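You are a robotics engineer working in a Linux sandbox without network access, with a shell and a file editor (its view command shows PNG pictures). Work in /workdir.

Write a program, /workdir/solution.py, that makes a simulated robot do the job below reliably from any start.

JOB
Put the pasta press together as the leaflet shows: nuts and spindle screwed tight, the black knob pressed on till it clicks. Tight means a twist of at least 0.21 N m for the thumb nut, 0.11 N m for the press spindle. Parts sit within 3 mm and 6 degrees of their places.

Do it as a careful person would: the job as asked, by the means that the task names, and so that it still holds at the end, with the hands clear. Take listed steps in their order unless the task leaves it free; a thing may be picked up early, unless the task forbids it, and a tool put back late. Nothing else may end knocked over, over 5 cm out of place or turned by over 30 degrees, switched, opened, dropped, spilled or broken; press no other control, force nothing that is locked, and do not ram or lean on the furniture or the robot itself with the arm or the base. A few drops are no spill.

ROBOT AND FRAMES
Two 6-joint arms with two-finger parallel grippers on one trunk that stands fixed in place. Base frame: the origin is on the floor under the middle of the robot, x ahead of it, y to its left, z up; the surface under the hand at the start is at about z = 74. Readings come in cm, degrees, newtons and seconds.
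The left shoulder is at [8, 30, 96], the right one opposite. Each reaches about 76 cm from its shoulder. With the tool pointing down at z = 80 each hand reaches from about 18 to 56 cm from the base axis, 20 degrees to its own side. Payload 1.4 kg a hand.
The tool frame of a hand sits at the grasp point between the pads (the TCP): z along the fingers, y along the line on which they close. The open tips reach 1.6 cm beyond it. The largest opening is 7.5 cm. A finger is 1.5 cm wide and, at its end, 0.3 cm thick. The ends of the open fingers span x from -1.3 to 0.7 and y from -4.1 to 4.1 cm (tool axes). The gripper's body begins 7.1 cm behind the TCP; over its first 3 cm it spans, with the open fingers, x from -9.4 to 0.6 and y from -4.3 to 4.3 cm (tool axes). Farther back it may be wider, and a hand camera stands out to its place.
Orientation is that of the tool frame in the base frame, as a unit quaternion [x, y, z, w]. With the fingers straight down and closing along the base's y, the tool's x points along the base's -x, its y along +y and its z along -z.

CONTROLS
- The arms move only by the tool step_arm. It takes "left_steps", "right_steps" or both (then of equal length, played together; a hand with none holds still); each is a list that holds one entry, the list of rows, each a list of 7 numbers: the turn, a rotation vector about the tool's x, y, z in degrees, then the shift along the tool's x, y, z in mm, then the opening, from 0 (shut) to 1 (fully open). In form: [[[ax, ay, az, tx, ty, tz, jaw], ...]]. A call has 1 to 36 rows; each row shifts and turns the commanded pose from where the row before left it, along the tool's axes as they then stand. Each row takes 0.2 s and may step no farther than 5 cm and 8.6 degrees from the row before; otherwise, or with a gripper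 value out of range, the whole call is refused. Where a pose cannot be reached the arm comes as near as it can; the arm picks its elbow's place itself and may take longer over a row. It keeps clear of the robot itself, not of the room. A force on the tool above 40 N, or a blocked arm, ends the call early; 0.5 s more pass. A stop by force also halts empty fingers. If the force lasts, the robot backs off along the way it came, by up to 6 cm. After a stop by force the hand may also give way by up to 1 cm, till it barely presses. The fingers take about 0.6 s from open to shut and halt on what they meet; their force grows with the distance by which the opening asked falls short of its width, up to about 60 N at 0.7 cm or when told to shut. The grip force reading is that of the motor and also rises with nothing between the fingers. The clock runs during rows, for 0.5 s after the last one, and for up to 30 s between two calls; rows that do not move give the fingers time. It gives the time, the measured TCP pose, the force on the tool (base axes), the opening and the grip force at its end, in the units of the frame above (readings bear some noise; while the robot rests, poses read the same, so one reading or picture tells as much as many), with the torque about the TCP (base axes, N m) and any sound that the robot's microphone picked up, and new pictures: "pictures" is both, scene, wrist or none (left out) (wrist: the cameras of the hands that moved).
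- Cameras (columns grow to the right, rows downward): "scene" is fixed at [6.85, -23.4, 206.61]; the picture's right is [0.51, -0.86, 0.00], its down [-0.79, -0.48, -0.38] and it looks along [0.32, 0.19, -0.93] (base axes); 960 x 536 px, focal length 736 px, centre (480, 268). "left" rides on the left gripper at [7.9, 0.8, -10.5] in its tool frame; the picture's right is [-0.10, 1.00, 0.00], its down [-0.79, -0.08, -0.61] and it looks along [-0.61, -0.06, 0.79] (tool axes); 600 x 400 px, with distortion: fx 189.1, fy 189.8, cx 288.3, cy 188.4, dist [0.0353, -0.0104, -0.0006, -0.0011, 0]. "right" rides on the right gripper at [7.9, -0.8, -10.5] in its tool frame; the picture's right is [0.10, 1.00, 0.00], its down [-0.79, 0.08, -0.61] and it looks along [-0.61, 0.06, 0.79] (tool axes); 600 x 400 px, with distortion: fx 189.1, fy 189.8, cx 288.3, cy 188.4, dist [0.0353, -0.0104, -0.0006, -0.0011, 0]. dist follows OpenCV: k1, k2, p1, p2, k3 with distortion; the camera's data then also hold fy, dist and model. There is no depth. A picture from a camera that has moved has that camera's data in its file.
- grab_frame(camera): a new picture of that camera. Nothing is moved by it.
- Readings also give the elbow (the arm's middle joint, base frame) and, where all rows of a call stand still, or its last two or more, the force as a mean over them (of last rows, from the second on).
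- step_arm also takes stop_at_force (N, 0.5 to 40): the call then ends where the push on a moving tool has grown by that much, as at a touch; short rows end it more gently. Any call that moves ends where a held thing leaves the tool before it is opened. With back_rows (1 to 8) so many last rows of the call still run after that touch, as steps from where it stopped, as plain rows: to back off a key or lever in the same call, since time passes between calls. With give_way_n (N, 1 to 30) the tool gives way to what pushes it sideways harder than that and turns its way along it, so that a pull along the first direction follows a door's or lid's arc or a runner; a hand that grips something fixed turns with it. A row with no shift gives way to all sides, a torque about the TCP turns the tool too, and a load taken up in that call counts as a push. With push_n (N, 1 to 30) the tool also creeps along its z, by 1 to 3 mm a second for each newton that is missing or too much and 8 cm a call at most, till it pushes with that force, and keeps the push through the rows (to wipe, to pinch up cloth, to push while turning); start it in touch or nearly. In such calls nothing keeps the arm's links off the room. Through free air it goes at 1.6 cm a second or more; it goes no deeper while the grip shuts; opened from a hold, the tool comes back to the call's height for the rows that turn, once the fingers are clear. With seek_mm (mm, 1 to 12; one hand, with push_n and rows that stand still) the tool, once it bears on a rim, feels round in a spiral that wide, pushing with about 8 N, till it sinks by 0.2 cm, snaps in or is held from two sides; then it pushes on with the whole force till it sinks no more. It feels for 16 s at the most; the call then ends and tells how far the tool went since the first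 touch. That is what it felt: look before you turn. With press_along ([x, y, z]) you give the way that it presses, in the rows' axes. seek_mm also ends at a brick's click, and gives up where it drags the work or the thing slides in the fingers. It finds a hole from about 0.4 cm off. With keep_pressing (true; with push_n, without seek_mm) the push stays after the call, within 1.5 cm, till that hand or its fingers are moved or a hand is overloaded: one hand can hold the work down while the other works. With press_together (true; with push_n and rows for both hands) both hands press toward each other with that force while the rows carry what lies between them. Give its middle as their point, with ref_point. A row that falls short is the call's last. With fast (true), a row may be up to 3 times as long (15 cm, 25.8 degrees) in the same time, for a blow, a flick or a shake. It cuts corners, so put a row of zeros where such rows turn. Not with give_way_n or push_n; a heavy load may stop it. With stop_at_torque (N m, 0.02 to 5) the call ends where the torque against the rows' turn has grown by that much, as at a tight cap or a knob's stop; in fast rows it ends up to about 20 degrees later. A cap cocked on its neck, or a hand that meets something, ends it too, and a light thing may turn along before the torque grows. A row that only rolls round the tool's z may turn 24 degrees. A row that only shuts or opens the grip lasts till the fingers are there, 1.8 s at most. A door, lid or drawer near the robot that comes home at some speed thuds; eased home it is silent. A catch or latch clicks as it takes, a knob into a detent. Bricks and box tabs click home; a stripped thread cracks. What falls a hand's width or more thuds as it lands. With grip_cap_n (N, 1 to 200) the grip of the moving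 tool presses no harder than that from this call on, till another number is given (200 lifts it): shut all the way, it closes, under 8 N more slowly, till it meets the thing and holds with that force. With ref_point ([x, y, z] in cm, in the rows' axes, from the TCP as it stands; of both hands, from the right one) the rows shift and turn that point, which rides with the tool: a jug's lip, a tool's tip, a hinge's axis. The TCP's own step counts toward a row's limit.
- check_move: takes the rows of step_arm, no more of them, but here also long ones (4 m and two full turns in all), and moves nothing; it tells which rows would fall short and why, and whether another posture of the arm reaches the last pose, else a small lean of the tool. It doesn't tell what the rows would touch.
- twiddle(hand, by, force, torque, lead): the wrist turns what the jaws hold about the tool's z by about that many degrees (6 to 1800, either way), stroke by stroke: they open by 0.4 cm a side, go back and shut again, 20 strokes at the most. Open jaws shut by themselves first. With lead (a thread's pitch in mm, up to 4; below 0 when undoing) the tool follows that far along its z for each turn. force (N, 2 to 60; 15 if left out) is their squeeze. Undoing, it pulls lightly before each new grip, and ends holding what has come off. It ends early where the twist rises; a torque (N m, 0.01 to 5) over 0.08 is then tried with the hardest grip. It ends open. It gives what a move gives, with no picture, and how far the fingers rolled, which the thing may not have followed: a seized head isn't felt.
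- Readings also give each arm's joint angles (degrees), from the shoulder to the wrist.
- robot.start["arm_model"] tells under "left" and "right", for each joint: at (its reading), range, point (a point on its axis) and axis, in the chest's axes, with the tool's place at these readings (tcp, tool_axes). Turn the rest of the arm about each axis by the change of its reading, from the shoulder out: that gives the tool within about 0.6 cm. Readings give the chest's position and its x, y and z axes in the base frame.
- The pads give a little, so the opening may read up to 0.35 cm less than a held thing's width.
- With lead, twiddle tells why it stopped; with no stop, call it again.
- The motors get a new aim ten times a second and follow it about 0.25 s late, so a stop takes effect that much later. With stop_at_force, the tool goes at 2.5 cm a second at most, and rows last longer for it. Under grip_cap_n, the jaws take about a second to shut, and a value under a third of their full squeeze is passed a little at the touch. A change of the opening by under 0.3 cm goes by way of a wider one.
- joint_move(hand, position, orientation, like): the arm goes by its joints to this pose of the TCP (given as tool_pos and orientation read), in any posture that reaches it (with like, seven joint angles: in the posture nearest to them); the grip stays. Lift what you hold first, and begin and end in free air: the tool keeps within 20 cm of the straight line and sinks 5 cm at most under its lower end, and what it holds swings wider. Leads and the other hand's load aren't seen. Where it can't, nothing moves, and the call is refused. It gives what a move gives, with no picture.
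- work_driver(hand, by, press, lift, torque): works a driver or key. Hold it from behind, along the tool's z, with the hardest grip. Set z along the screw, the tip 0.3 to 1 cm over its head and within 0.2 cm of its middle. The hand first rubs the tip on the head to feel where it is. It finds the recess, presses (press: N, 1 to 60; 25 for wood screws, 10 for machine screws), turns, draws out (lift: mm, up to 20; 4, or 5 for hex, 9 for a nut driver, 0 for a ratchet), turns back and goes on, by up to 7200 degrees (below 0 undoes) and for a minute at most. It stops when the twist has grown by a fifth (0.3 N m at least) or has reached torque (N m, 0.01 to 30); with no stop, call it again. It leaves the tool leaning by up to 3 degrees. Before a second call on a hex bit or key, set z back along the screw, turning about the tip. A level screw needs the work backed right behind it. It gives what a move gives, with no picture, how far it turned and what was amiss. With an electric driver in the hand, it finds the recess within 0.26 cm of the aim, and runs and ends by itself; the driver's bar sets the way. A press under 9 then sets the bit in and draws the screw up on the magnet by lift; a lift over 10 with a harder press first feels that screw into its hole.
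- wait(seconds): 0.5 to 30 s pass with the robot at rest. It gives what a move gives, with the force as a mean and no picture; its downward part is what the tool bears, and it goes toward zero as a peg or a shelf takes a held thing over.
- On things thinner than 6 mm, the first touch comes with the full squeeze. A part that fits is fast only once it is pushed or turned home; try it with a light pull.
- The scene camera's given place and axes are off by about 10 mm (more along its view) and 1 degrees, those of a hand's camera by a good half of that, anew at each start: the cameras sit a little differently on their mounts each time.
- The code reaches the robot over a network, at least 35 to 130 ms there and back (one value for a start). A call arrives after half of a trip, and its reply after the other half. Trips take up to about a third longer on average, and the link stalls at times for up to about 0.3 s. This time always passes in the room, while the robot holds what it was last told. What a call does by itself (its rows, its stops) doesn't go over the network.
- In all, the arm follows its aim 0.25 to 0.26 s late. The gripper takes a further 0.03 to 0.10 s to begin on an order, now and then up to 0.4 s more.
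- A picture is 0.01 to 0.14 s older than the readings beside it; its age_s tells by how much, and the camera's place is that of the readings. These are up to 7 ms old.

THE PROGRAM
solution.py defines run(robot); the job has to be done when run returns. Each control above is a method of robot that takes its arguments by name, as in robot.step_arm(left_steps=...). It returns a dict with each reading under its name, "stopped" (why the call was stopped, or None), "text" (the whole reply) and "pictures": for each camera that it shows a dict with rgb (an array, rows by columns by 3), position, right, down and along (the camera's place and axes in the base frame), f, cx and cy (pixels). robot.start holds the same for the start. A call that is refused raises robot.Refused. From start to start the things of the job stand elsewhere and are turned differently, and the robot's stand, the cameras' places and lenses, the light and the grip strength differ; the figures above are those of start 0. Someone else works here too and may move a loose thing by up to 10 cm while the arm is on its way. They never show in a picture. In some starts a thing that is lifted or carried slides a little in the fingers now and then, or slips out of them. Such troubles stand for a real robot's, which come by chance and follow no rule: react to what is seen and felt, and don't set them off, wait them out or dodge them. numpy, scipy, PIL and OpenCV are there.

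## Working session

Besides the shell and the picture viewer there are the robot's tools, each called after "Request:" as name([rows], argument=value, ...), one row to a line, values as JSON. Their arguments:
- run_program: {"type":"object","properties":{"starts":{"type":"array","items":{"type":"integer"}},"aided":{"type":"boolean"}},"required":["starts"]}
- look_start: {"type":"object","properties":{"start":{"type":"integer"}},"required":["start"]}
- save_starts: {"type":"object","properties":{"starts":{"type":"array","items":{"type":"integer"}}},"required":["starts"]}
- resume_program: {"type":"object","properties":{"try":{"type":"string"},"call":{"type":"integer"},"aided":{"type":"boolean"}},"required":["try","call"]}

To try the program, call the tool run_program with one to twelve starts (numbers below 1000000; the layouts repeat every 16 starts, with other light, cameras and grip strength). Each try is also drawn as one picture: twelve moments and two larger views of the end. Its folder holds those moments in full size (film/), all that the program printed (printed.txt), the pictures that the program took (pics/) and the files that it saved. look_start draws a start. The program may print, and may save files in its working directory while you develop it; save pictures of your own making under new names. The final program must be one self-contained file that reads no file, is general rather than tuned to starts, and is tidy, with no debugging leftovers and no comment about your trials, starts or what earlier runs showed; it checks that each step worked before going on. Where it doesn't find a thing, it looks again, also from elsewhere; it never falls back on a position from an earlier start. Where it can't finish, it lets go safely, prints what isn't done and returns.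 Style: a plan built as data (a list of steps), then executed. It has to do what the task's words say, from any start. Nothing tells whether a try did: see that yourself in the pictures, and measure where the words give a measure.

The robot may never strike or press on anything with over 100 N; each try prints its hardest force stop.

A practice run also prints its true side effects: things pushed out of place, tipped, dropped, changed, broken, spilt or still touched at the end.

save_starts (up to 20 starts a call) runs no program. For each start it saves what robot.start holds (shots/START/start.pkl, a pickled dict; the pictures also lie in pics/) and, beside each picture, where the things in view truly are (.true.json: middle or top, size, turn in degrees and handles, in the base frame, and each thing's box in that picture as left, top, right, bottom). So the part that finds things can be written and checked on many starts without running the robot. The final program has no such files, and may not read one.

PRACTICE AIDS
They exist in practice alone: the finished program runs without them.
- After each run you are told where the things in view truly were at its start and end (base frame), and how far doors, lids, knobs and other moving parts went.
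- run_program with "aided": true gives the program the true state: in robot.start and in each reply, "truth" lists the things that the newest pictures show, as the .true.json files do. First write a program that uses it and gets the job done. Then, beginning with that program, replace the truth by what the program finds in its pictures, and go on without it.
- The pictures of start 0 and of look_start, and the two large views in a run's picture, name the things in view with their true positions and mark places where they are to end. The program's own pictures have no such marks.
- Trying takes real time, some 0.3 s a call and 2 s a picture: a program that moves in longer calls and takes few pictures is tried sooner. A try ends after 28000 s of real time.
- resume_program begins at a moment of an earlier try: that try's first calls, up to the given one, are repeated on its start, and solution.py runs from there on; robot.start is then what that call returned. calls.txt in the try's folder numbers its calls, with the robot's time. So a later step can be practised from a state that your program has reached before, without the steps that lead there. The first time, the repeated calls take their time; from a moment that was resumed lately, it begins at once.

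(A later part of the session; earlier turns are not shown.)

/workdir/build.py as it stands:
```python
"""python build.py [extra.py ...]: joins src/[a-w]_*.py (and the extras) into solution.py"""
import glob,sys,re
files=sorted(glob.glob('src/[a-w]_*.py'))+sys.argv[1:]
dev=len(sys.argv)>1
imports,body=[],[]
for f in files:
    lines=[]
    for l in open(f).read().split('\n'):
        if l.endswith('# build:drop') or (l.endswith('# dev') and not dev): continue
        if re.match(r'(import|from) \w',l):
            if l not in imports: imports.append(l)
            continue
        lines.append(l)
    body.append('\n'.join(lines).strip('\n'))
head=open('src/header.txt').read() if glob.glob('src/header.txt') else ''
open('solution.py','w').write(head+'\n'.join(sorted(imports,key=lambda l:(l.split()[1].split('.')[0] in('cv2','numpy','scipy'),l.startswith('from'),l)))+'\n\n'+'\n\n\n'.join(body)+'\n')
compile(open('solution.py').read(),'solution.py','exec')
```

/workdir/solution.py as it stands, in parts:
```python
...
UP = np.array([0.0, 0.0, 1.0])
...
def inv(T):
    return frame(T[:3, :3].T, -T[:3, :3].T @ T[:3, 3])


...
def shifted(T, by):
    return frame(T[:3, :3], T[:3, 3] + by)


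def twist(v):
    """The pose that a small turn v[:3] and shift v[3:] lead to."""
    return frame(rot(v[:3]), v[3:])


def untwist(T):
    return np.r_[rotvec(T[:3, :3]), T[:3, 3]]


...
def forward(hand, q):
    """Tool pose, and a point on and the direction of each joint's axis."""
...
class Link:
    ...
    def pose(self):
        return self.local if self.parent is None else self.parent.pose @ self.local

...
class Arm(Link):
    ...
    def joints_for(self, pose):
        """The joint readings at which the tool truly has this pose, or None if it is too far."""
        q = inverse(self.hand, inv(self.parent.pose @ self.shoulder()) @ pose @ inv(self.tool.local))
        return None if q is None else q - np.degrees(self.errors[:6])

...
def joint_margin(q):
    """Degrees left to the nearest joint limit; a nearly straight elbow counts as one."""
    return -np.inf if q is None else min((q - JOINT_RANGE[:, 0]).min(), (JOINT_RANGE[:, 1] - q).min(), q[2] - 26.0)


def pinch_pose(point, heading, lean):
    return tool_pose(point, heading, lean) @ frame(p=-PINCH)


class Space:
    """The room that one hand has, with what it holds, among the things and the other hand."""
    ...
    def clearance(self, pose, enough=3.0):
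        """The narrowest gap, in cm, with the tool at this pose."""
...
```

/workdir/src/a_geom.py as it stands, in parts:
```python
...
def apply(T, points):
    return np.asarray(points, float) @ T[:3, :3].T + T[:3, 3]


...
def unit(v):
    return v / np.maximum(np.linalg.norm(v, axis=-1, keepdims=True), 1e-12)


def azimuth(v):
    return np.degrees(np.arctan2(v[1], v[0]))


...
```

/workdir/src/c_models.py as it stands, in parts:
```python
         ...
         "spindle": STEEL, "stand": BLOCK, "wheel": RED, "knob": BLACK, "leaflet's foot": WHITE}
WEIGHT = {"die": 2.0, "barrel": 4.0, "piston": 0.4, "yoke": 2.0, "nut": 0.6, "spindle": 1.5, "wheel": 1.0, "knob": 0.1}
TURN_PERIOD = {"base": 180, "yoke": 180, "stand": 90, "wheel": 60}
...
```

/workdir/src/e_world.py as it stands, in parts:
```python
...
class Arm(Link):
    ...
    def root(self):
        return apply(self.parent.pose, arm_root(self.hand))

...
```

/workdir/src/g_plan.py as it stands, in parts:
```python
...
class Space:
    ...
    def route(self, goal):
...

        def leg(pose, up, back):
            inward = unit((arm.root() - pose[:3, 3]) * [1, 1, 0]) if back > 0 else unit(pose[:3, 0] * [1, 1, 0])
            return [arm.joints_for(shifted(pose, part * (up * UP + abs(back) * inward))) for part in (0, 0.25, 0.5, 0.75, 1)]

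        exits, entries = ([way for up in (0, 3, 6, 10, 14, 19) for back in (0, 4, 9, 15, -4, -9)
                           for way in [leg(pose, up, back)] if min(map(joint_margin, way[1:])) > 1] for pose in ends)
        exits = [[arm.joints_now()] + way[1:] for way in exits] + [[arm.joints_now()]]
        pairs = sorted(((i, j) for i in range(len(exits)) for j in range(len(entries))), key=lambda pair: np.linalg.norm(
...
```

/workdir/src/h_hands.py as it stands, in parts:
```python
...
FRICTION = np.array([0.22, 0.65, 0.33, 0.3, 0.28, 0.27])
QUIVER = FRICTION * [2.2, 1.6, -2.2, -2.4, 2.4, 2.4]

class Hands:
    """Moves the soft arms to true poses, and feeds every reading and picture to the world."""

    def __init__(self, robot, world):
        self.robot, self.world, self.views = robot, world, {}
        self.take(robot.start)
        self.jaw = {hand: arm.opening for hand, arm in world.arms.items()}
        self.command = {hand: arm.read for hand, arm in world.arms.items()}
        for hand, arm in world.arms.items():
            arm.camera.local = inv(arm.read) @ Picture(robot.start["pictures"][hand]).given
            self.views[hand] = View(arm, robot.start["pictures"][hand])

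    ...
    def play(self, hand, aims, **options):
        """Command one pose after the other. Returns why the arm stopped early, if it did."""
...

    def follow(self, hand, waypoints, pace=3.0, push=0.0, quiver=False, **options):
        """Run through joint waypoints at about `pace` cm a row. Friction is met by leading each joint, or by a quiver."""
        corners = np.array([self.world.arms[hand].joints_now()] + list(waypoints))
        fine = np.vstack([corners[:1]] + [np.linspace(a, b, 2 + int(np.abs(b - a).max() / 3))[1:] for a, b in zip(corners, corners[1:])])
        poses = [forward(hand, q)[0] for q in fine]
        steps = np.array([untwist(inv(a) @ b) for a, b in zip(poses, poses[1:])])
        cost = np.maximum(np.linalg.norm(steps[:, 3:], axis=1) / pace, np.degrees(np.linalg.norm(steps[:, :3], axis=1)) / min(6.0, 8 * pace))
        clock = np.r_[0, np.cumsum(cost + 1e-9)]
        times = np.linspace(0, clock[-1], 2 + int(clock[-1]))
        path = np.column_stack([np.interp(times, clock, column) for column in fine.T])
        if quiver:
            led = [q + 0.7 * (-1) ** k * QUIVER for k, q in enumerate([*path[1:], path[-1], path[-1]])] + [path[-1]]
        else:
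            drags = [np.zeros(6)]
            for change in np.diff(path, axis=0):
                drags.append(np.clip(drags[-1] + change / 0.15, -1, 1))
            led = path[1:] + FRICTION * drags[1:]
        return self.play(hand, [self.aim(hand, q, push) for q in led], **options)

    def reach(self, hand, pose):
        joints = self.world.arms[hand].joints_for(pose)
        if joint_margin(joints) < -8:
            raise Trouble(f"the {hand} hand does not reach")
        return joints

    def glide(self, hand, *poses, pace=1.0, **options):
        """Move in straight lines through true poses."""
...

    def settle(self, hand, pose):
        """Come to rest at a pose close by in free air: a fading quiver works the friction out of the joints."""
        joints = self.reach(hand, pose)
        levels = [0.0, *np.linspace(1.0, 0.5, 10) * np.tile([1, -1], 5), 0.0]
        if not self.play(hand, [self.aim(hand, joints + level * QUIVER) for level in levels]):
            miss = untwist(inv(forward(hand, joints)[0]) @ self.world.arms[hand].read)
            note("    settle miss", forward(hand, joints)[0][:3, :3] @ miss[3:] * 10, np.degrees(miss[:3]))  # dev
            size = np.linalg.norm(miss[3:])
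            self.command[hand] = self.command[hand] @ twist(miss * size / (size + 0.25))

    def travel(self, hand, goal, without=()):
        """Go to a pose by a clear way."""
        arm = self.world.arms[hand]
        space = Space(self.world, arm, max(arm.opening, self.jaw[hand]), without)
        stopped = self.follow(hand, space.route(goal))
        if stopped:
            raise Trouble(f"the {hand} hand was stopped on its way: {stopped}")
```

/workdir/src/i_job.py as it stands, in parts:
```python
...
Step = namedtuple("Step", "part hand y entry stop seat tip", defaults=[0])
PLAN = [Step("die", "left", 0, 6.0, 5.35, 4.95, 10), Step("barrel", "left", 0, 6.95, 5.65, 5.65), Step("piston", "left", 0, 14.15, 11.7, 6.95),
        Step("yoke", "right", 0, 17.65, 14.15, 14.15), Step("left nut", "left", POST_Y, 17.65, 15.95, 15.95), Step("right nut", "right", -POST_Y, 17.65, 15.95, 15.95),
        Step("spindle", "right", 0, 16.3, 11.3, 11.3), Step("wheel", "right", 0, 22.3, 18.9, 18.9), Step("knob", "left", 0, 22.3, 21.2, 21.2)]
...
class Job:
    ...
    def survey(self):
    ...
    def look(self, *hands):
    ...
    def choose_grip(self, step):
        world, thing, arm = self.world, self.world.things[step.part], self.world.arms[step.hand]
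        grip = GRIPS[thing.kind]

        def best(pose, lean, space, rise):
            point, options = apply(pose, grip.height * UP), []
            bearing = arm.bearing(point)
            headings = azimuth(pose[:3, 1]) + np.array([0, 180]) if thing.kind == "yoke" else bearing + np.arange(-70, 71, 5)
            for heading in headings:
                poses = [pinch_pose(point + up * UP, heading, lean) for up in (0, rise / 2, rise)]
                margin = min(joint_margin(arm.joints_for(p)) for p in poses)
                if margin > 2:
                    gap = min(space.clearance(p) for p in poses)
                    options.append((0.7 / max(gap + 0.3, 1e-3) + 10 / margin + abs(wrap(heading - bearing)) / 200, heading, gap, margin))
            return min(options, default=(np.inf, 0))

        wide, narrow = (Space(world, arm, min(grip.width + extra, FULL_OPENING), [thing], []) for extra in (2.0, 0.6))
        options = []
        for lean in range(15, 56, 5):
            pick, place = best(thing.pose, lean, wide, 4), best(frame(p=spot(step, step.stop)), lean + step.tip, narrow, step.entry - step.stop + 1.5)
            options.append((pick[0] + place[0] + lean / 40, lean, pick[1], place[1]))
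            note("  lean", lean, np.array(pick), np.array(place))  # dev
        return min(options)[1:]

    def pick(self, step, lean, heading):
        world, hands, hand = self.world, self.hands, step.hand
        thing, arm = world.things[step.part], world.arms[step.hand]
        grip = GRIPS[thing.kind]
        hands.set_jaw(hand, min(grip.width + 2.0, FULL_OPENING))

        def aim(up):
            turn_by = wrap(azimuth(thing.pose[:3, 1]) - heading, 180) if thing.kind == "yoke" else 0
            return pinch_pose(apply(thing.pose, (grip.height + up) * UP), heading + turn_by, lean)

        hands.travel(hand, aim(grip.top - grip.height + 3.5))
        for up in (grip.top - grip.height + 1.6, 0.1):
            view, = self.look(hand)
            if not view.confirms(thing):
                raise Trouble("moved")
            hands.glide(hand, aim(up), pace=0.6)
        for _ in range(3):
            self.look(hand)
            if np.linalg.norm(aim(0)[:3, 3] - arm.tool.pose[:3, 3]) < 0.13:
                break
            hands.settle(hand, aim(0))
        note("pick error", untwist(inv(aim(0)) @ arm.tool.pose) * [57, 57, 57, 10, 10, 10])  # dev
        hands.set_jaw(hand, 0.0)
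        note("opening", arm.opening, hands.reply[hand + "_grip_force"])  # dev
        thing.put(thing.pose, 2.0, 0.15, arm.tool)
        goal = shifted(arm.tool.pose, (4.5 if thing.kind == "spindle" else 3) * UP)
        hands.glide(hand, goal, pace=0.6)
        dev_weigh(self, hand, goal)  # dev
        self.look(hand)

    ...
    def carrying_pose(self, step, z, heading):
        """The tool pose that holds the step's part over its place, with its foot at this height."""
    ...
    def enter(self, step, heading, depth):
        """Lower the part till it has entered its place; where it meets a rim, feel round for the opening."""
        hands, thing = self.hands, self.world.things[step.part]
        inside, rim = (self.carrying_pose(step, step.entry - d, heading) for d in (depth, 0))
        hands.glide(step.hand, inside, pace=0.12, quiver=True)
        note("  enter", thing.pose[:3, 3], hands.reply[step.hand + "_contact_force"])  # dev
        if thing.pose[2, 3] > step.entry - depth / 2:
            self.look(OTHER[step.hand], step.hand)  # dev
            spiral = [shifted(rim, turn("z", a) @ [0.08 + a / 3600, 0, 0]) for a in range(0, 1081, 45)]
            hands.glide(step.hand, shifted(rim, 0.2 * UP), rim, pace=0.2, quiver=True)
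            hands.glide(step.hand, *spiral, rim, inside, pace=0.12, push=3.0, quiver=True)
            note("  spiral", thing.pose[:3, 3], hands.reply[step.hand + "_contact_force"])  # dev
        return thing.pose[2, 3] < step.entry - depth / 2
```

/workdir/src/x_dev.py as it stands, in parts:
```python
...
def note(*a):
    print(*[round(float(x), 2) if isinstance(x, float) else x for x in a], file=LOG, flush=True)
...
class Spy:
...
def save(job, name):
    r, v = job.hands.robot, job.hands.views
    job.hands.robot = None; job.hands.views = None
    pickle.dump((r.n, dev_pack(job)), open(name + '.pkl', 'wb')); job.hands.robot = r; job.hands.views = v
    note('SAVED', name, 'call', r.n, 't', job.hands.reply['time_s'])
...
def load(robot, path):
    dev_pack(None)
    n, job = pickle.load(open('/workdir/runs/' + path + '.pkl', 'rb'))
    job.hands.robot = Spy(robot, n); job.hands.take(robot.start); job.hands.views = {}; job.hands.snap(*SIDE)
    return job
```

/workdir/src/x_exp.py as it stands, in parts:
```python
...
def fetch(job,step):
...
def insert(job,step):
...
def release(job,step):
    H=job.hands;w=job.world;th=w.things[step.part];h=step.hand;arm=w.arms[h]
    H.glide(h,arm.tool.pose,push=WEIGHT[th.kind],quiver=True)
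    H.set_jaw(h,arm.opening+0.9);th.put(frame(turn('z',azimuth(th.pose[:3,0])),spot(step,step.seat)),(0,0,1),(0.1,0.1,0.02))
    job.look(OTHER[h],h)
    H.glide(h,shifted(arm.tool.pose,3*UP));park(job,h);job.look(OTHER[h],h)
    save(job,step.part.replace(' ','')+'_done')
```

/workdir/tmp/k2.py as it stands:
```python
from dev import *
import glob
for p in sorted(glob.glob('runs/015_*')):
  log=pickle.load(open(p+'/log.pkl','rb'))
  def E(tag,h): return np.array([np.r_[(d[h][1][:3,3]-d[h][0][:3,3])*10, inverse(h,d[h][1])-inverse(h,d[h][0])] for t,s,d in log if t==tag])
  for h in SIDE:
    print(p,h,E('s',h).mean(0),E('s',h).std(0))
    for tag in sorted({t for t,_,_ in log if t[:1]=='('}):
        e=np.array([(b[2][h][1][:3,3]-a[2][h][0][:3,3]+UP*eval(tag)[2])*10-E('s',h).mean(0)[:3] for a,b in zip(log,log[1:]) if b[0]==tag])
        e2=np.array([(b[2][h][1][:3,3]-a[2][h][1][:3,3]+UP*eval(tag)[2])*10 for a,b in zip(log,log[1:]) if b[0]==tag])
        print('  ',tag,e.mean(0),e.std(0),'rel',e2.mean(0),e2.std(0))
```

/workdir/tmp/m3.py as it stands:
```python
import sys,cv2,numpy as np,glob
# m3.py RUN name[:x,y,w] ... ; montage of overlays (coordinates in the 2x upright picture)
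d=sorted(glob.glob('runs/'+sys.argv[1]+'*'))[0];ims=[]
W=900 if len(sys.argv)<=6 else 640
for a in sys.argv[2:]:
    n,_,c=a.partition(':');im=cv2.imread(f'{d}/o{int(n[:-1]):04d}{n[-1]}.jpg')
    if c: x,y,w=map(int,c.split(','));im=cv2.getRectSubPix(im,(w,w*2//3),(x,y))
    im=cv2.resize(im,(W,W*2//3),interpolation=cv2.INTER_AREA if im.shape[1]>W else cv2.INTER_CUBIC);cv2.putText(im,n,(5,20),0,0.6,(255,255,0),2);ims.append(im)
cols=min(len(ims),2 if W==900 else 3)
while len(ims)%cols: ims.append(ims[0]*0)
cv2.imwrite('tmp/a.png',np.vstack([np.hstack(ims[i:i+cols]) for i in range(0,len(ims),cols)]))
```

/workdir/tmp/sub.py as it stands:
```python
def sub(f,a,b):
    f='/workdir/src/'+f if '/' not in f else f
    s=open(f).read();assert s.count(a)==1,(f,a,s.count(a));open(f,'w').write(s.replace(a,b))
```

```bash
cd /workdir && export OMP_NUM_THREADS=1; python tmp/k2.py | cut -c1-170; grep -v '^  lean' runs/014_start0/log.txt | sed -n 22,45p | cut -c1-200
```

```text
runs/015_start3 left [-0.82 -0.46 -2.55  0.02  0.23  0.06  0.08  0.03 -0.03] [0.67 0.65 1.06 0.09 0.17 0.24 0.26 0.14 0.14]
   (0, 1, 0.5) [0.31 0.35 1.67] [0.65 0.52 0.64] rel [0.51 0.66 1.97] [0.42 0.82 1.05]
   (0, 1, 1.1) [0.55 0.36 2.23] [0.48 0.32 0.74] rel [0.36 0.19 1.94] [0.85 0.78 1.15]
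   (0.4, 0.8, 0.5) [0.37 0.02 0.42] [0.77 0.58 0.68] rel [0.23 0.21 0.4 ] [1.21 0.8  1.34]
   (0.4, 0.8, 1.1) [-0.58 -0.35  0.09] [0.66 0.3  0.82] rel [-0.71 -0.7   0.15] [1.12 0.31 1.32]
   (0.7, 0.5, 0.5) [-0.58 -0.06 -0.16] [0.41 0.91 0.72] rel [-0.71 -0.24  0.3 ] [0.53 0.73 0.78]
   (0.7, 0.5, 1.1) [-1.11 -0.33 -0.21] [0.45 0.6  0.8 ] rel [-0.76 -0.44 -0.27] [0.69 0.67 1.21]
   (1, 0, 0.5) [0.36 0.09 1.97] [1.23 0.7  0.45] rel [0.49 0.63 2.5 ] [1.32 1.13 1.08]
   (1, 0, 1.1) [-1.02 -0.51  1.45] [1.08 0.64 1.19] rel [-0.75 -0.64  1.82] [1.31 0.77 1.55]
   (1, 0.3, 0.5) [0.02 0.13 0.34] [0.6  0.71 0.69] rel [0.1  0.37 0.  ] [0.78 0.49 1.33]
   (1, 0.3, 1.1) [-2.03 -0.9  -0.72] [0.7  1.02 1.29] rel [-2.12 -1.1  -0.96] [1.08 1.32 1.59]
   (1.3, 0, 0.5) [1.89 0.36 1.57] [0.55 0.58 0.77] rel [1.79 0.15 0.99] [0.53 0.86 1.24]
   (1.3, 0, 1.1) [-1.86 -1.01  0.44] [1.08 0.76 1.37] rel [-2.09 -0.95  0.24] [1.06 0.91 1.77]
runs/015_start3 right [-0.1  -0.62 -1.03 -0.08  0.15 -0.06  0.14 -0.05  0.03] [0.69 0.57 1.55 0.07 0.27 0.59 0.38 0.1  0.14]
   (0, 1, 0.5) [0.41 0.11 0.82] [0.64 0.49 0.68] rel [0.06 0.13 1.29] [0.52 0.5  1.67]
   (0, 1, 1.1) [0.23 0.15 0.25] [0.72 0.61 1.06] rel [0.39 0.02 0.7 ] [0.6  0.74 1.6 ]
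   (0.4, 0.8, 0.5) [0.82 0.16 0.41] [0.4  0.68 0.99] rel [0.64 0.14 0.49] [0.78 0.77 2.1 ]
   (0.4, 0.8, 1.1) [ 0.09 -0.51  1.06] [0.46 0.53 0.89] rel [ 0.2  -0.45  1.02] [0.86 0.6  1.78]
   (0.7, 0.5, 0.5) [1.12 0.19 1.32] [1.06 0.49 1.55] rel [1.29 0.24 1.84] [1.69 0.81 2.54]
   (0.7, 0.5, 1.1) [-0.26 -0.2   0.53] [0.59 0.39 1.2 ] rel [-0.03 -0.35  0.45] [0.92 0.36 1.96]
   (1, 0, 0.5) [0.97 0.1  0.03] [1.18 0.7  1.59] rel [ 1.1  -0.02 -1.27] [1.2  0.73 2.22]
   (1, 0, 1.1) [-0.42 -0.1   0.88] [0.95 0.55 2.06] rel [-0.71  0.17  0.9 ] [1.03 0.71 1.68]
   (1, 0.3, 0.5) [ 0.72 -0.03  0.37] [1.05 0.77 1.39] rel [ 0.7  -0.2  -0.85] [1.16 1.09 2.18]
   (1, 0.3, 1.1) [-0.17  0.25  1.56] [1.22 0.4  1.57] rel [-0.18  0.38  1.96] [1.03 0.83 1.62]
   (1.3, 0, 0.5) [ 1.04 -0.63 -0.55] [0.7  1.26 1.61] rel [ 1.24 -0.7   0.06] [1.25 1.69 1.71]
   (1.3, 0, 1.1) [-0.52 -0.38  1.25] [1.1  1.06 2.12] rel [-0.66 -0.22  1.35] [1.52 1.19 2.96]
    settle miss [-0.42  0.4  -1.07] [-0.05  0.25  0.24]
    settle miss [-0.96  0.87 -2.13] [-0.01  0.53  0.31]
    settle miss [-1.57  1.48 -2.61] [-0.22  0.38  0.43]
  #30 look die [-0.15  0.15  6.2 ] [-9.9 -0.9]  21/34 33/48 base 252/318 393/582 true [-0.3  0.2  5.7] 12 -24.0
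    settle miss [-0.17  0.19 -2.55] [-0.08  0.03  0.22]
    settle miss [ 0.31  0.53 -1.58] [-0.26 -0.06  0.16]
    settle miss [ 0.4  -0.96 -0.55] [ 0.17 -0.07 -0.24]
  #34 look die [ 0.11 -0.09  6.43] [-10.2  -0.3]  21/37 26/51 base 250/318 429/605 true [-0.1 -0.1  5.9] 12 -24.0
    settle miss [ 0.21 -0.08 -1.14] [ 0.23 -0.02 -0.09]
  #36 look die [-0.03 -0.03  6.39] [-10.2  -0.4]  22/38 29/55 base 248/317 419/611 true [-0.2  0.   5.9] 12 -25.0
SAVED die_over call 36 t 107.5
  enter [ 0.29 -0.34  6.4 ] [-0.2, -1.0, -2.5]
  #38 look die [ 0.25 -0.38  6.36] [-10.4   2.1]  20/38 54/83 base 243/317 402/555 true [ 0.1 -0.3  5.8] 13 -25.0
  spiral [-0.13  0.02  5.3 ] [-0.3, 0.3, 0.1]
  #42 look die [-0.04  0.03  5.35] [-9.3  1.4]  15/21 11/17 base 252/322 474/599 true [-0.2  0.1  4.9] 11 -25.0
  #44 look die [ 0.09 -0.16  5.93] [-10.7   0.2]  21/37 15/28 base 251/315 447/635 true [-0.1 -0.2  5.4] 12 -24.0
  down [0.5, -0.2, -1.5]
  #47 look die [ 0.   -0.03  4.97] [0. 0.]  7/15 36/47 base 253/328 450/618 true [-0.1  0.   5. ] 0 -25.0
  #50 look die [-0.01 -0.05  4.98] [0. 0.]  6/25 12/18 base 266/334 182/223 true [-0.1  0.   5. ] 0 -25.0
SAVED die_done call 50 t 141.8
== barrel
grip 30 -0.14 -63.65
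  #54 look barrel [-0.59 35.41  0.  ] [-0. -0.]  213/254 base 54/57 true [-0.7 35.2  0. ] 0 -82.0
  #56 look barrel [-0.59 35.41  0.  ] [-0. -0.]  226/268 base 56/58 true [-0.7 35.2  0. ] 0 -82.0
```

```bash
cd /workdir/tmp && python - <<'E'
from sub import sub
s=open('../src/h_hands.py').read()
a=s.index('    def settle(');b=s.index('    def travel(')
s=s[:a]+'''    def sink_to(self, hand, pose):
        """Come down slowly to a pose in free air, each joint from the side that it keeps when the tool sinks on."""
        goal, near, far = (self.reach(hand, shifted(pose, up * UP)) for up in (0, 0.6, 1.1))
        if not self.follow(hand, [far + np.where(far > goal + 0.02, RUN_UP, -RUN_UP), near, goal], pace=0.18):
            miss = untwist(inv(forward(hand, goal)[0]) @ self.world.arms[hand].read)
            note("    settle miss", forward(hand, goal)[0][:3, :3] @ miss[3:] * 10, np.degrees(miss[:3]))  # dev
            size = np.linalg.norm(miss[3:])
            self.command[hand] = self.command[hand] @ twist(miss * size / (size + 0.15))

'''+s[b:]
a=s.index('        if quiver:');b=s.index('        return self.play(hand, [self.aim(hand, q, push)')
s=s[:a]+'''        drags = [np.zeros(6)]
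        for change in np.diff(path, axis=0):
            drags.append(np.clip(drags[-1] + change / 0.15, -1, 1))
        led = path[1:] + FRICTION * drags[1:] * (1 - 0.6 * quiver)
        if quiver:
            led = [q + quiver * (-1) ** k * QUIVER for k, q in enumerate([*led, led[-1], led[-1]])] + [led[-1]]
'''+s[b:]
s=s.replace('quiver=False','quiver=0.0').replace('\n\n\nclass Hands','\nRUN_UP = np.array([0.3, 0.4, 0.4, 0.6, 0.6, 0.6])\n\n\nclass Hands')
open('../src/h_hands.py','w').write(s)
s=open('../src/i_job.py').read()
s=s.replace('hands.settle(','hands.sink_to(').replace('inside, pace=0.12, quiver=True','inside, pace=0.18').replace('pace=0.2, quiver=True','pace=0.18').replace('push=3.0, quiver=True','push=3.0, quiver=0.5')
s=s.replace('''            hands.glide(hand, aim(up), pace=0.6)
        for _ in range(3):
            self.look(hand)
            if np.linalg.norm(aim(0)[:3, 3] - arm.tool.pose[:3, 3]) < 0.13:''','''            hands.glide(hand, aim(up), pace=0.4)
        for _ in range(3):
            self.look(hand)
            if np.linalg.norm(aim(0)[:3, 3] - arm.tool.pose[:3, 3]) < 0.16:''').replace('1.6, 0.1):','1.6, 0):')
open('../src/i_job.py','w').write(s)
s=open('../src/x_exp.py').read().replace('quiver=True','quiver=0.4');open('../src/x_exp.py','w').write(s)
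sub('c_models.py','"barrel": 4.0','"barrel": 3.6')
E
cd .. ; cat > src/x_run.py <<'E'
def run(robot):
    job=Job(Spy(robot));job.survey();save(job,'survey')
    try:
        for step in PLAN[:4]:
            fetch(job,step);insert(job,step);release(job,step)
        fetch(job,PLAN[4]);job.enter(PLAN[4],job.hs,0.65);job.look('right','left')
    except Trouble as e: note('FAILED',e);save(job,'failed')
E
cat > tmp/off.py <<'E'
import sys,os,pickle,types,time,subprocess
os.chdir('/workdir/tmp')
m=types.ModuleType('<run_path>');sys.modules['<run_path>']=m
src=open('/workdir/solution.py').read()
exec(compile(src,'/workdir/solution.py','exec'),m.__dict__)
m.note=lambda *a:print(*a)
globals().update({k:v for k,v in m.__dict__.items() if not k.startswith('__')})
def J(path): return pickle.load(open('/workdir/runs/'+path+'.pkl','rb'))[1]
E
python build.py src/x_dev.py src/x_exp.py src/x_run.py
cat > tmp/t9.py <<'E'
from off import *
job=J('014_start0/die_done');w=job.world;arm=w.arms['left'];th=w.things['barrel'];step=PLAN[1]
for lean,hs in ((30,-63),(35,-63),(45,0),(50,0)):
    th.parent=arm.tool;th.local=inv(pinch_pose(7.3*UP,0,lean))
    sp=Space(w,arm,5.6)
    for z in (5.65,7,8.45,10,12,14):
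        P=job.carrying_pose(step,z,hs);print(lean,hs,z,round(sp.clearance(P),2),round(joint_margin(arm.joints_for(P)),1),[round(float(sp.clearance(shifted(P,(-b,0,0)))),1) for b in (2,4,6,8)])
E
export OMP_NUM_THREADS=1; python tmp/t9.py
```

```text
30 -63 5.65 -0.0 21.7 [-0.4, -0.2, 0.0, 2.0]
30 -63 7 0.15 18.1 [0.1, 0.1, 0.9, 2.4]
30 -63 8.45 0.96 13.4 [1.0, 1.3, 1.8, 3.0]
30 -63 10 1.51 6.4 [1.7, 1.8, 3.0, 3.0]
30 -63 12 2.02 -inf [2.4, 2.3, 3.0, 3.0]
30 -63 14 2.02 -inf [2.4, 3.0, 3.0, 3.0]
35 -63 5.65 -0.0 34.8 [-0.3, -0.2, 0.0, 2.0]
35 -63 7 0.15 32.3 [-0.1, 0.1, 0.9, 2.4]
35 -63 8.45 1.4 29.2 [0.7, 1.3, 1.8, 3.0]
35 -63 10 2.02 25.3 [1.5, 1.8, 3.0, 3.0]
35 -63 12 2.02 19.1 [2.4, 2.2, 3.0, 3.0]
35 -63 14 2.02 10.6 [2.4, 3.0, 3.0, 3.0]
45 0 5.65 -0.16 43.8 [-0.2, -0.2, 0.0, 2.0]
45 0 7 -0.11 41.8 [0.1, 0.1, 0.9, 2.4]
45 0 8.45 0.49 39.5 [1.0, 1.5, 1.8, 3.0]
45 0 10 0.67 36.6 [1.4, 2.3, 3.0, 3.0]
45 0 12 1.15 32.2 [1.9, 3.0, 3.0, 3.0]
45 0 14 1.91 26.8 [2.2, 3.0, 3.0, 3.0]
50 0 5.65 -0.11 51.1 [-0.2, -0.2, 0.0, 2.0]
50 0 7 0.15 49.4 [0.1, 0.1, 0.9, 2.4]
50 0 8.45 0.63 47.5 [1.4, 1.5, 1.8, 3.0]
50 0 10 1.04 45.0 [1.7, 2.3, 3.0, 3.0]
50 0 12 1.2 41.4 [1.9, 3.0, 3.0, 3.0]
50 0 14 1.91 37.2 [2.2, 3.0, 3.0, 3.0]
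```

```bash
cd /workdir/tmp && python - <<'E'
from sub import sub
sub('g_plan.py','''        def leg(pose, up, back):
            inward = unit((arm.root() - pose[:3, 3]) * [1, 1, 0]) if back > 0 else unit(pose[:3, 0] * [1, 1, 0])
            return [arm.joints_for(shifted(pose, part * (up * UP + abs(back) * inward))) for part in (0, 0.25, 0.5, 0.75, 1)]

        exits, entries = ([way for up in (0, 3, 6, 10, 14, 19) for back in (0, 4, 9, 15, -4, -9)
                           for way in [leg(pose, up, back)] if min(map(joint_margin, way[1:])) > 1] for pose in ends)
''','''        def legs(pose):
            home, back, front = unit(np.array([arm.root() - pose[:3, 3], pose[:3, 0], -arm.parent.pose[:3, 0]]) * [1, 1, 0])
            for up in (0, 3, 6, 10, 14, 19):
                for aside in (0, 4 * home, 9 * home, 15 * home, 4 * back, 9 * back, 8 * front):
                    way = [arm.joints_for(shifted(pose, part * (up * UP + aside))) for part in (0, 0.25, 0.5, 0.75, 1)]
                    if min(map(joint_margin, way[1:])) > 1:
                        yield way

        exits, entries = (list(legs(pose)) for pose in ends)
''')
sub('i_job.py','''        def best(pose, lean, space, rise):
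            point, options = apply(pose, grip.height * UP), []
            bearing = arm.bearing(point)
            headings = azimuth(pose[:3, 1]) + np.array([0, 180]) if thing.kind == "yoke" else bearing + np.arange(-70, 71, 5)
''','''        def best(pose, lean, space, rise, headings=None):
            point, options = apply(pose, grip.height * UP), []
            bearing = arm.bearing(point)
            if headings is None:
                headings = azimuth(pose[:3, 1]) + np.array([0, 180]) if thing.kind == "yoke" else bearing + np.arange(-70, 71, 5)
''')
sub('i_job.py','step.entry - step.stop + 1.5)','step.entry - step.stop + 2.5, [0] if thing.kind in ("die", "barrel", "piston") else None)')
sub('i_job.py','14.15, 11.7, 6.95','14.15, 10.8, 6.95')
E
cd ..; python build.py src/x_dev.py src/x_exp.py src/x_run.py
```

```text
(no output)
```

Request:
run_program(starts=[0,5], aided=true)

```text
start 0: the program ran to its end; ended at 455 s after 188 calls; force stops 0; side effects: pp nut0 is still touched; picture: runs/016_start0/film.png
truly, at the start (base frame, cm): pasta die middle [46.3, 8.3, 75.0], turned -73.0 degrees; press barrel middle [49.3, 30.2, 78.2], turned -82.0 degrees; press piston middle [48.1, 21.6, 76.1], turned -118.0 degrees; press yoke middle [35.6, -16.2, 75.1], turned -106.0 degrees; hand wheel middle [62.2, -25.4, 75.1], turned -97.0 degrees; thumb nut middle [59.5, -0.5, 74.8], turned -76.0 degrees; thumb nut middle [51.2, -18.8, 74.8], turned -97.0 degrees; press spindle middle [48.5, -38.0, 80.3], turned -90.0 degrees; spindle knob middle [51.8, 15.3, 75.0], turned -99.0 degrees; leaflet middle [74.7, 5.3, 87.3], turned -95.0 degrees
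truly, at the end (base frame, cm): press barrel middle [50.0, -5.1, 83.9], turned -83.0 degrees; press piston middle [50.0, -5.0, 83.1], turned -106.0 degrees; press yoke middle [49.9, -5.0, 89.3], turned -90.0 degrees; hand wheel middle [62.2, -25.4, 75.1], turned -97.0 degrees; thumb nut middle [59.3, -0.4, 77.2], turned -77.0 degrees; thumb nut middle [51.2, -18.8, 74.8], turned -97.0 degrees; press spindle middle [48.5, -38.0, 80.3], turned -90.0 degrees; spindle knob middle [51.8, 15.3, 75.0], turned -99.0 degrees; leaflet middle [74.7, 5.3, 87.3], turned -95.0 degrees

start 5: the program ran to its end; ended at 435 s after 185 calls; force stops 0; side effects: pp nut0 is still touched; picture: runs/016_start5/film.png
truly, at the start (base frame, cm): pasta die middle [45.5, 8.4, 75.0], turned -99.0 degrees; press barrel middle [58.1, 26.1, 78.2], turned -92.0 degrees; press piston middle [48.3, 19.0, 76.1], turned -100.0 degrees; press yoke middle [37.1, -16.2, 75.1], turned -87.0 degrees; hand wheel middle [58.1, -29.9, 75.1], turned -92.0 degrees; thumb nut middle [53.9, 10.8, 74.8], turned -85.0 degrees; thumb nut middle [47.0, -20.7, 74.8], turned -72.0 degrees; press spindle middle [48.5, -38.0, 80.3], turned -90.0 degrees; spindle knob middle [59.6, 17.7, 75.0], turned -94.0 degrees; leaflet middle [76.9, -10.2, 87.3], turned -85.0 degrees
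truly, at the end (base frame, cm): press barrel middle [50.1, -5.1, 83.9], turned -87.0 degrees; press piston middle [50.1, -5.0, 83.1], turned -85.0 degrees; press yoke middle [50.0, -5.1, 89.3], turned -90.0 degrees; hand wheel middle [58.1, -29.9, 75.1], turned -92.0 degrees; thumb nut middle [49.9, 0.2, 91.7], turned -84.0 degrees; thumb nut middle [47.0, -20.7, 74.8], turned -72.0 degrees; press spindle middle [48.5, -38.0, 80.3], turned -90.0 degrees; spindle knob middle [59.6, 17.7, 75.0], turned -94.0 degrees; leaflet middle [76.9, -10.2, 87.3], turned -85.0 degrees
```

```bash
cd /workdir; grep -v '^  lean' runs/016_start5/log.txt | sed -n '/== barrel/,$p' | cut -c1-200;  grep -E '^==|^grip|WEIGHT|enter|spiral|FAIL|trouble|SAVED' runs/016_start0/log.txt
```

```text
== barrel
grip 55 -4.07 0
  #51 look barrel [ 8.15 31.2  -0.  ] [0. 0.]  160/199 base 0/0 true [ 8.1 31.1  0. ] 0 -92.0
  #53 look barrel [ 8.13 31.16 -0.  ] [0. 0.]  156/171 base 0/0 true [ 8.1 31.1  0. ] 0 -92.0
  #55 look barrel [ 8.1  31.17 -0.  ] [0. 0.]  172/180 base 0/0 true [ 8.1 31.1  0. ] 0 -92.0
pick error [ 0.06  0.44 -0.18  0.12  0.26 -0.51]
opening 5.57 52.7
WEIGHT barrel [3.58 3.47 3.68]
  #61 look barrel [ 7.43 31.24  2.4 ] [ 1.4 -0.4]  157/181 base 0/0 true [ 7.6 31.1  2.3] 1 -92.0
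observer [ -6.47 -24.15  16.95] [  1.41 -14.83  18.03] [ 0.6   0.63 -0.5 ]
  #64 look barrel [0.05 0.12 8.23] [-0.1 -0.1]  65/81 155/178 base 150/223 379/412 true [0.  0.1 8.2] 1 -87.0
    settle miss [-1.28 -0.89  1.03] [0.21 0.1  0.13]
    settle miss [-0.97 -0.81 -1.05] [ 0.1   0.2  -0.09]
    settle miss [ 0.33 -0.69  0.27] [ 0.05 -0.06 -0.2 ]
  #68 look barrel [0.16 0.06 7.42] [0.2 0.1]  70/84 162/179 base 158/218 380/401 true [0.1 0.1 7.4] 1 -87.0
    settle miss [ 0.15  1.52 -0.2 ] [-0.1  -0.07  0.02]
    settle miss [ 0.91 -0.37  0.09] [-0.01  0.09  0.21]
    settle miss [-0.21  0.43 -0.15] [ 0.03  0.09 -0.2 ]
  #72 look barrel [-0.02  0.03  7.42] [-0.2  0.2]  71/80 161/179 base 159/224 372/397 true [-0.1  0.1  7.4] 1 -87.0
SAVED barrel_over call 72 t 195.3
  enter [-0.08  0.15  6.06] [-0.9, 0.3, -3.4]
  #74 look barrel [-0.11  0.11  6.04] [ 0.1 -0.1]  58/80 139/171 base 162/217 338/367 true [-0.1  0.1  6. ] 1 -87.0
  #76 look barrel [ 0.12 -0.07  5.72] [-0.2  0.2]  70/87 150/178 base 156/205 341/358 true [0.1 0.  5.7] 1 -87.0
  down [-1.0, 0.5, -2.1]
  #79 look barrel [ 0.15 -0.06  5.67] [0. 0.]  67/85 168/182 base 153/206 320/346 true [ 0.1 -0.1  5.7] 0 -87.0
  #82 look barrel [ 0.17 -0.07  5.67] [0. 0.]  72/94 49/68 base 160/233 172/198 true [ 0.1 -0.1  5.7] 0 -87.0
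SAVED barrel_done call 82 t 211.9
== piston
grip 40 -14.52 0
  #86 look piston [-1.67 24.01 -0.  ] [ 0. -0.]  97/98 base 234/291 true [-1.7 24.   0. ] 0 -100.0
  #88 look piston [-1.66 24.03 -0.  ] [ 0. -0.]  107/107 base 242/300 true [-1.7 24.   0. ] 0 -100.0
  #90 look piston [-1.64 24.06 -0.  ] [ 0. -0.]  108/111 base 253/318 true [-1.7 24.   0. ] 0 -100.0
    settle miss [-0.13  0.44 -1.08] [-0.25 -0.44 -0.24]
  #92 look piston [-1.63 24.08 -0.  ] [ 0. -0.]  97/103 base 243/315 true [-1.7 24.   0. ] 0 -100.0
pick error [-0.26 -0.52 -0.24  1.05  0.01  0.4 ]
opening 2.05 53.1
WEIGHT piston [0.43 0.59 0.62]
  #98 look piston [-1.92 24.15  2.82] [ 2.  -1.1]  75/76 base 248/288 true [-2.  24.1  2.8] 1 -100.0
observer [ -0.   -25.    24.15] [  7.32 -16.63  18.96] [ 0.35  0.35 -0.87]
  #101 look piston [-0.01  0.17 15.49] [-1.6 -0.7]  45/58 28/32 base 184/230 290/338 true [-0.1  0.1 15.4] 2 -86.0
    settle miss [-0.58  0.29 -1.98] [-0.19  0.14  0.27]
    settle miss [-0.53 -0.1  -1.44] [-0.18  0.43 -0.  ]
    settle miss [ 0.29 -0.35 -0.31] [ 0.04 -0.07 -0.08]
  #105 look piston [ 0.21  0.13 14.5 ] [-0.3  0.3]  43/50 35/42 base 180/227 305/351 true [ 0.2  0.2 14.5] 0 -85.0
    settle miss [ 0.7  -0.07  2.09] [ 0.24 -0.18 -0.24]
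    settle miss [0.85 0.94 2.32] [-0.11 -0.27  0.13]
    settle miss [-0.48  0.14 -2.51] [-0.02  0.11  0.09]
  #109 look piston [-0.04 -0.01 14.35] [-0.   0.3]  44/50 29/35 base 187/230 307/351 true [-0.1  0.  14.3] 0 -85.0
    settle miss [ 0.04  0.33 -1.66] [-0.3   0.1  -0.13]
  #111 look piston [-0.01  0.05 14.5 ] [ 0.1 -0.1]  43/50 34/40 base 187/231 310/351 true [ 0.   0.1 14.5] 1 -85.0
SAVED piston_over call 111 t 277.2
  enter [ 0.09 -0.07 13.58] [2.5, -2.7, 0.3]
  #113 look piston [ 0.09 -0.08 13.51] [0.1 0.3]  23/28 2/7 base 183/230 322/363 true [ 0.1  0.  13.5] 0 -85.0
  #115 look piston [ 0.1  -0.08 10.96] [-0.6  0.3]  2/5 3/6 base 190/229 369/404 true [ 0.1 -0.1 10.9] 1 -85.0
  down [0.3, -1.2, -0.4]
  #118 look piston [0.   0.   6.95] [0. 0.]  0/0 0/0 base 201/230 362/402 true [0.1 0.  7. ] 0 -85.0
  #121 look piston [0.   0.   6.95] [0. 0.]  0/0 0/0 base 201/248 163/184 true [0.1 0.  7. ] 0 -85.0
SAVED piston_done call 121 t 296.0
== yoke
grip 35 92.68 90.0
  #125 look yoke [-12.93 -11.17   0.  ] [ 0. -0.] 3 234/264 base 219/273 true [-12.9 -11.2   0. ] 0 -87.0
  #127 look yoke [-12.95 -11.22  -0.  ] [ 0. -0.] 2 249/299 base 216/276 true [-12.9 -11.2   0. ] 0 -87.0
  #129 look yoke [-12.95 -11.24  -0.  ] [ 0. -0.] 2 206/289 base 176/258 true [-12.9 -11.2   0. ] 0 -87.0
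    settle miss [-1.22 -0.2  -1.13] [-0.39 -0.13  0.06]
  #131 look yoke [-12.95 -11.25  -0.  ] [ 0. -0.] 3 203/281 base 180/266 true [-12.9 -11.2   0. ] 0 -87.0
    settle miss [-0.05  0.34 -1.01] [ 0.02 -0.21  0.06]
  #133 look yoke [-12.96 -11.27  -0.  ] [ 0. -0.] 3 220/288 base 170/262 true [-12.9 -11.2   0. ] 0 -87.0
pick error [-0.08 -0.22  0.07 -0.07  0.24  0.94]
opening 3.55 53.0
WEIGHT yoke [2.25 2.05 2.57]
  #139 look yoke [-13.13 -11.26   2.89] [0.1 0.1] 3 201/275 base 249/309 true [-13.  -11.2   2.9] 0 -87.0
observer [-17.68  17.68  27.65] [-5.08 16.46 21.97] [ 0.5  -0.03 -0.87]
  #142 look yoke [ 0.35 -0.01 19.07] [-0.2  0.2] 0 128/149 214/270 base 257/299 107/110 true [ 0.3  0.  19.1] 0 -90.0
    settle miss [-0.34  0.54 -2.19] [-0.24  0.17  0.25]
    settle miss [-0.55  0.24 -0.07] [-0.14  0.24  0.16]
    settle miss [-1.08  0.16  0.35] [-0.19  0.08 -0.  ]
  #146 look yoke [-0.11  0.06 18.07] [0.2 0.2] 0 128/150 203/257 base 245/282 113/120 true [-0.1  0.  18. ] 0 -90.0
    settle miss [ 0.28  0.73 -0.51] [ 0.26 -0.13 -0.29]
    settle miss [-0.01 -0.02 -1.1 ] [-0.23 -0.08 -0.03]
  #149 look yoke [-0.02 -0.   18.06] [0.3 0. ] 0 121/148 222/268 base 244/284 113/122 true [ 0.   0.  18.1] 0 -90.0
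SAVED yoke_over call 149 t 359.6
  enter [ 0.03  0.03 17.08] [2.7, 0.9, -1.9]
  #151 look yoke [ 0.04  0.03 17.05] [ 0.  -0.1] 0 117/141 208/271 base 238/271 121/124 true [ 0.1  0.  17.1] 0 -90.0
  #153 look yoke [-0.01 -0.   14.27] [-0.4 -0. ] 0 98/121 167/221 base 202/246 137/189 true [ 0.   0.  14.3] 0 -90.0
  down [1.3, 0.7, -2.9]
  #156 look yoke [-0.01 -0.06 14.16] [-0.  0.] 0 106/128 173/237 base 200/241 142/190 true [ 0.  -0.1 14.2] 0 -90.0
  #159 look yoke [-0.   -0.07 14.16] [-0.  0.] 0 143/155 103/111 base 223/255 163/211 true [ 0.  -0.1 14.2] 0 -90.0
SAVED yoke_done call 159 t 378.1
== left nut
grip 30 -21.81 -19.02
  #163 look nut [ 3.95 15.8   0.  ] [0. 0.]  49/68 base 229/347 true [ 3.9 15.8  0. ] 0 -85.0
  #165 look nut [ 3.95 15.81  0.  ] [0. 0.]  46/72 base 233/277 true [ 3.9 15.8  0. ] 0 -85.0
  #167 look nut [ 3.97 15.83  0.  ] [0. 0.]  49/73 base 225/293 true [ 3.9 15.8  0. ] 0 -85.0
    settle miss [ 1.51 -0.96  3.4 ] [ 0.14 -0.43 -0.1 ]
  #169 look nut [ 3.99 15.83  0.  ] [0. 0.]  51/78 base 215/309 true [ 3.9 15.8  0. ] 0 -85.0
    settle miss [ 0.48 -0.52 -0.08] [ 0.04 -0.03  0.16]
  #171 look nut [ 4.   15.85  0.  ] [0. 0.]  46/76 base 213/315 true [ 3.9 15.8  0. ] 0 -85.0
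pick error [ 0.03 -0.03  0.19 -0.6  -0.22  0.03]
opening 2.71 52.3
WEIGHT nut [0.56 0.65 0.69]
  #177 look nut [ 3.75 15.75  2.6 ] [ 6.3 -2.9]  41/57 base 214/285 true [ 3.6 15.7  2.6] 1 -87.0
observer [-12.5  -16.45  27.65] [ -3.68 -13.23  19.79] [ 0.25  0.07 -0.97]
  #180 look nut [-0.19  5.18 19.12] [1.6 0.7]  18/30 33/55 base 208/227 220/249 true [-0.2  5.1 18.7] 6 -84.0
    settle miss [ 0.16 -0.53  0.04] [-0.02  0.11 -0.17]
    settle miss [-0.41 -0.14 -1.92] [ 0.11 -0.1   0.03]
  #183 look nut [-0.04  5.24 18.04] [0.6 0.3]  12/25 38/56 base 195/220 225/261 true [ 0.   5.2 17.6] 8 -84.0
SAVED leftnut_over call 183 t 431.5
  enter [-0.06  5.22 17.13] [-0.1, -0.3, 1.1]
  #185 look nut [-0.02  5.25 17.1 ] [0.5 0.9]  15/23 35/53 base 192/217 230/270 true [-0.1  5.2 16.7] 8 -84.0
SAVED survey call 9 t 13.5
== die
grip 50 -48.52 0
WEIGHT die [1.99 2.22 2.25]
SAVED die_over call 36 t 107.7
  enter [0.11 0.06 5.4 ] [-0.4, 0.5, -2.0]
SAVED die_done call 46 t 125.9
== barrel
grip 55 -0.09 0
WEIGHT barrel [3.7  3.85 3.83]
SAVED barrel_over call 74 t 201.2
  enter [0.04 0.09 6.36] [0.3, -0.1, -3.4]
SAVED barrel_done call 84 t 219.6
== piston
grip 40 -11.73 0
WEIGHT piston [0.32 0.38 0.1 ]
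SAVED piston_over call 119 t 302.0
  enter [ 0.12  0.1  13.59] [3.6, -3.4, 0.9]
SAVED piston_done call 129 t 321.2
== yoke
grip 35 74.39 90.0
WEIGHT yoke [2.26 2.35 2.32]
SAVED yoke_over call 155 t 379.4
  enter [-0.04 -0.12 16.84] [0.0, 0.0, -1.2]
SAVED yoke_done call 165 t 398.6
== left nut
grip 45 -75.04 -34.51
trouble the left hand has no clear way
WEIGHT nut [0.77 0.74 0.9 ]
FAILED the left hand has no clear way
SAVED failed call 188 t 455.2
```

```bash
cd /workdir && python tmp/m3.py 016_start5 165l:620,450,240 171l:620,420,240 177l:620,420,240 183l:620,450,240 183r 185l:620,450,240 185l 183r:400,300,400 185r:800,300,400
```

```text
(no output)
```

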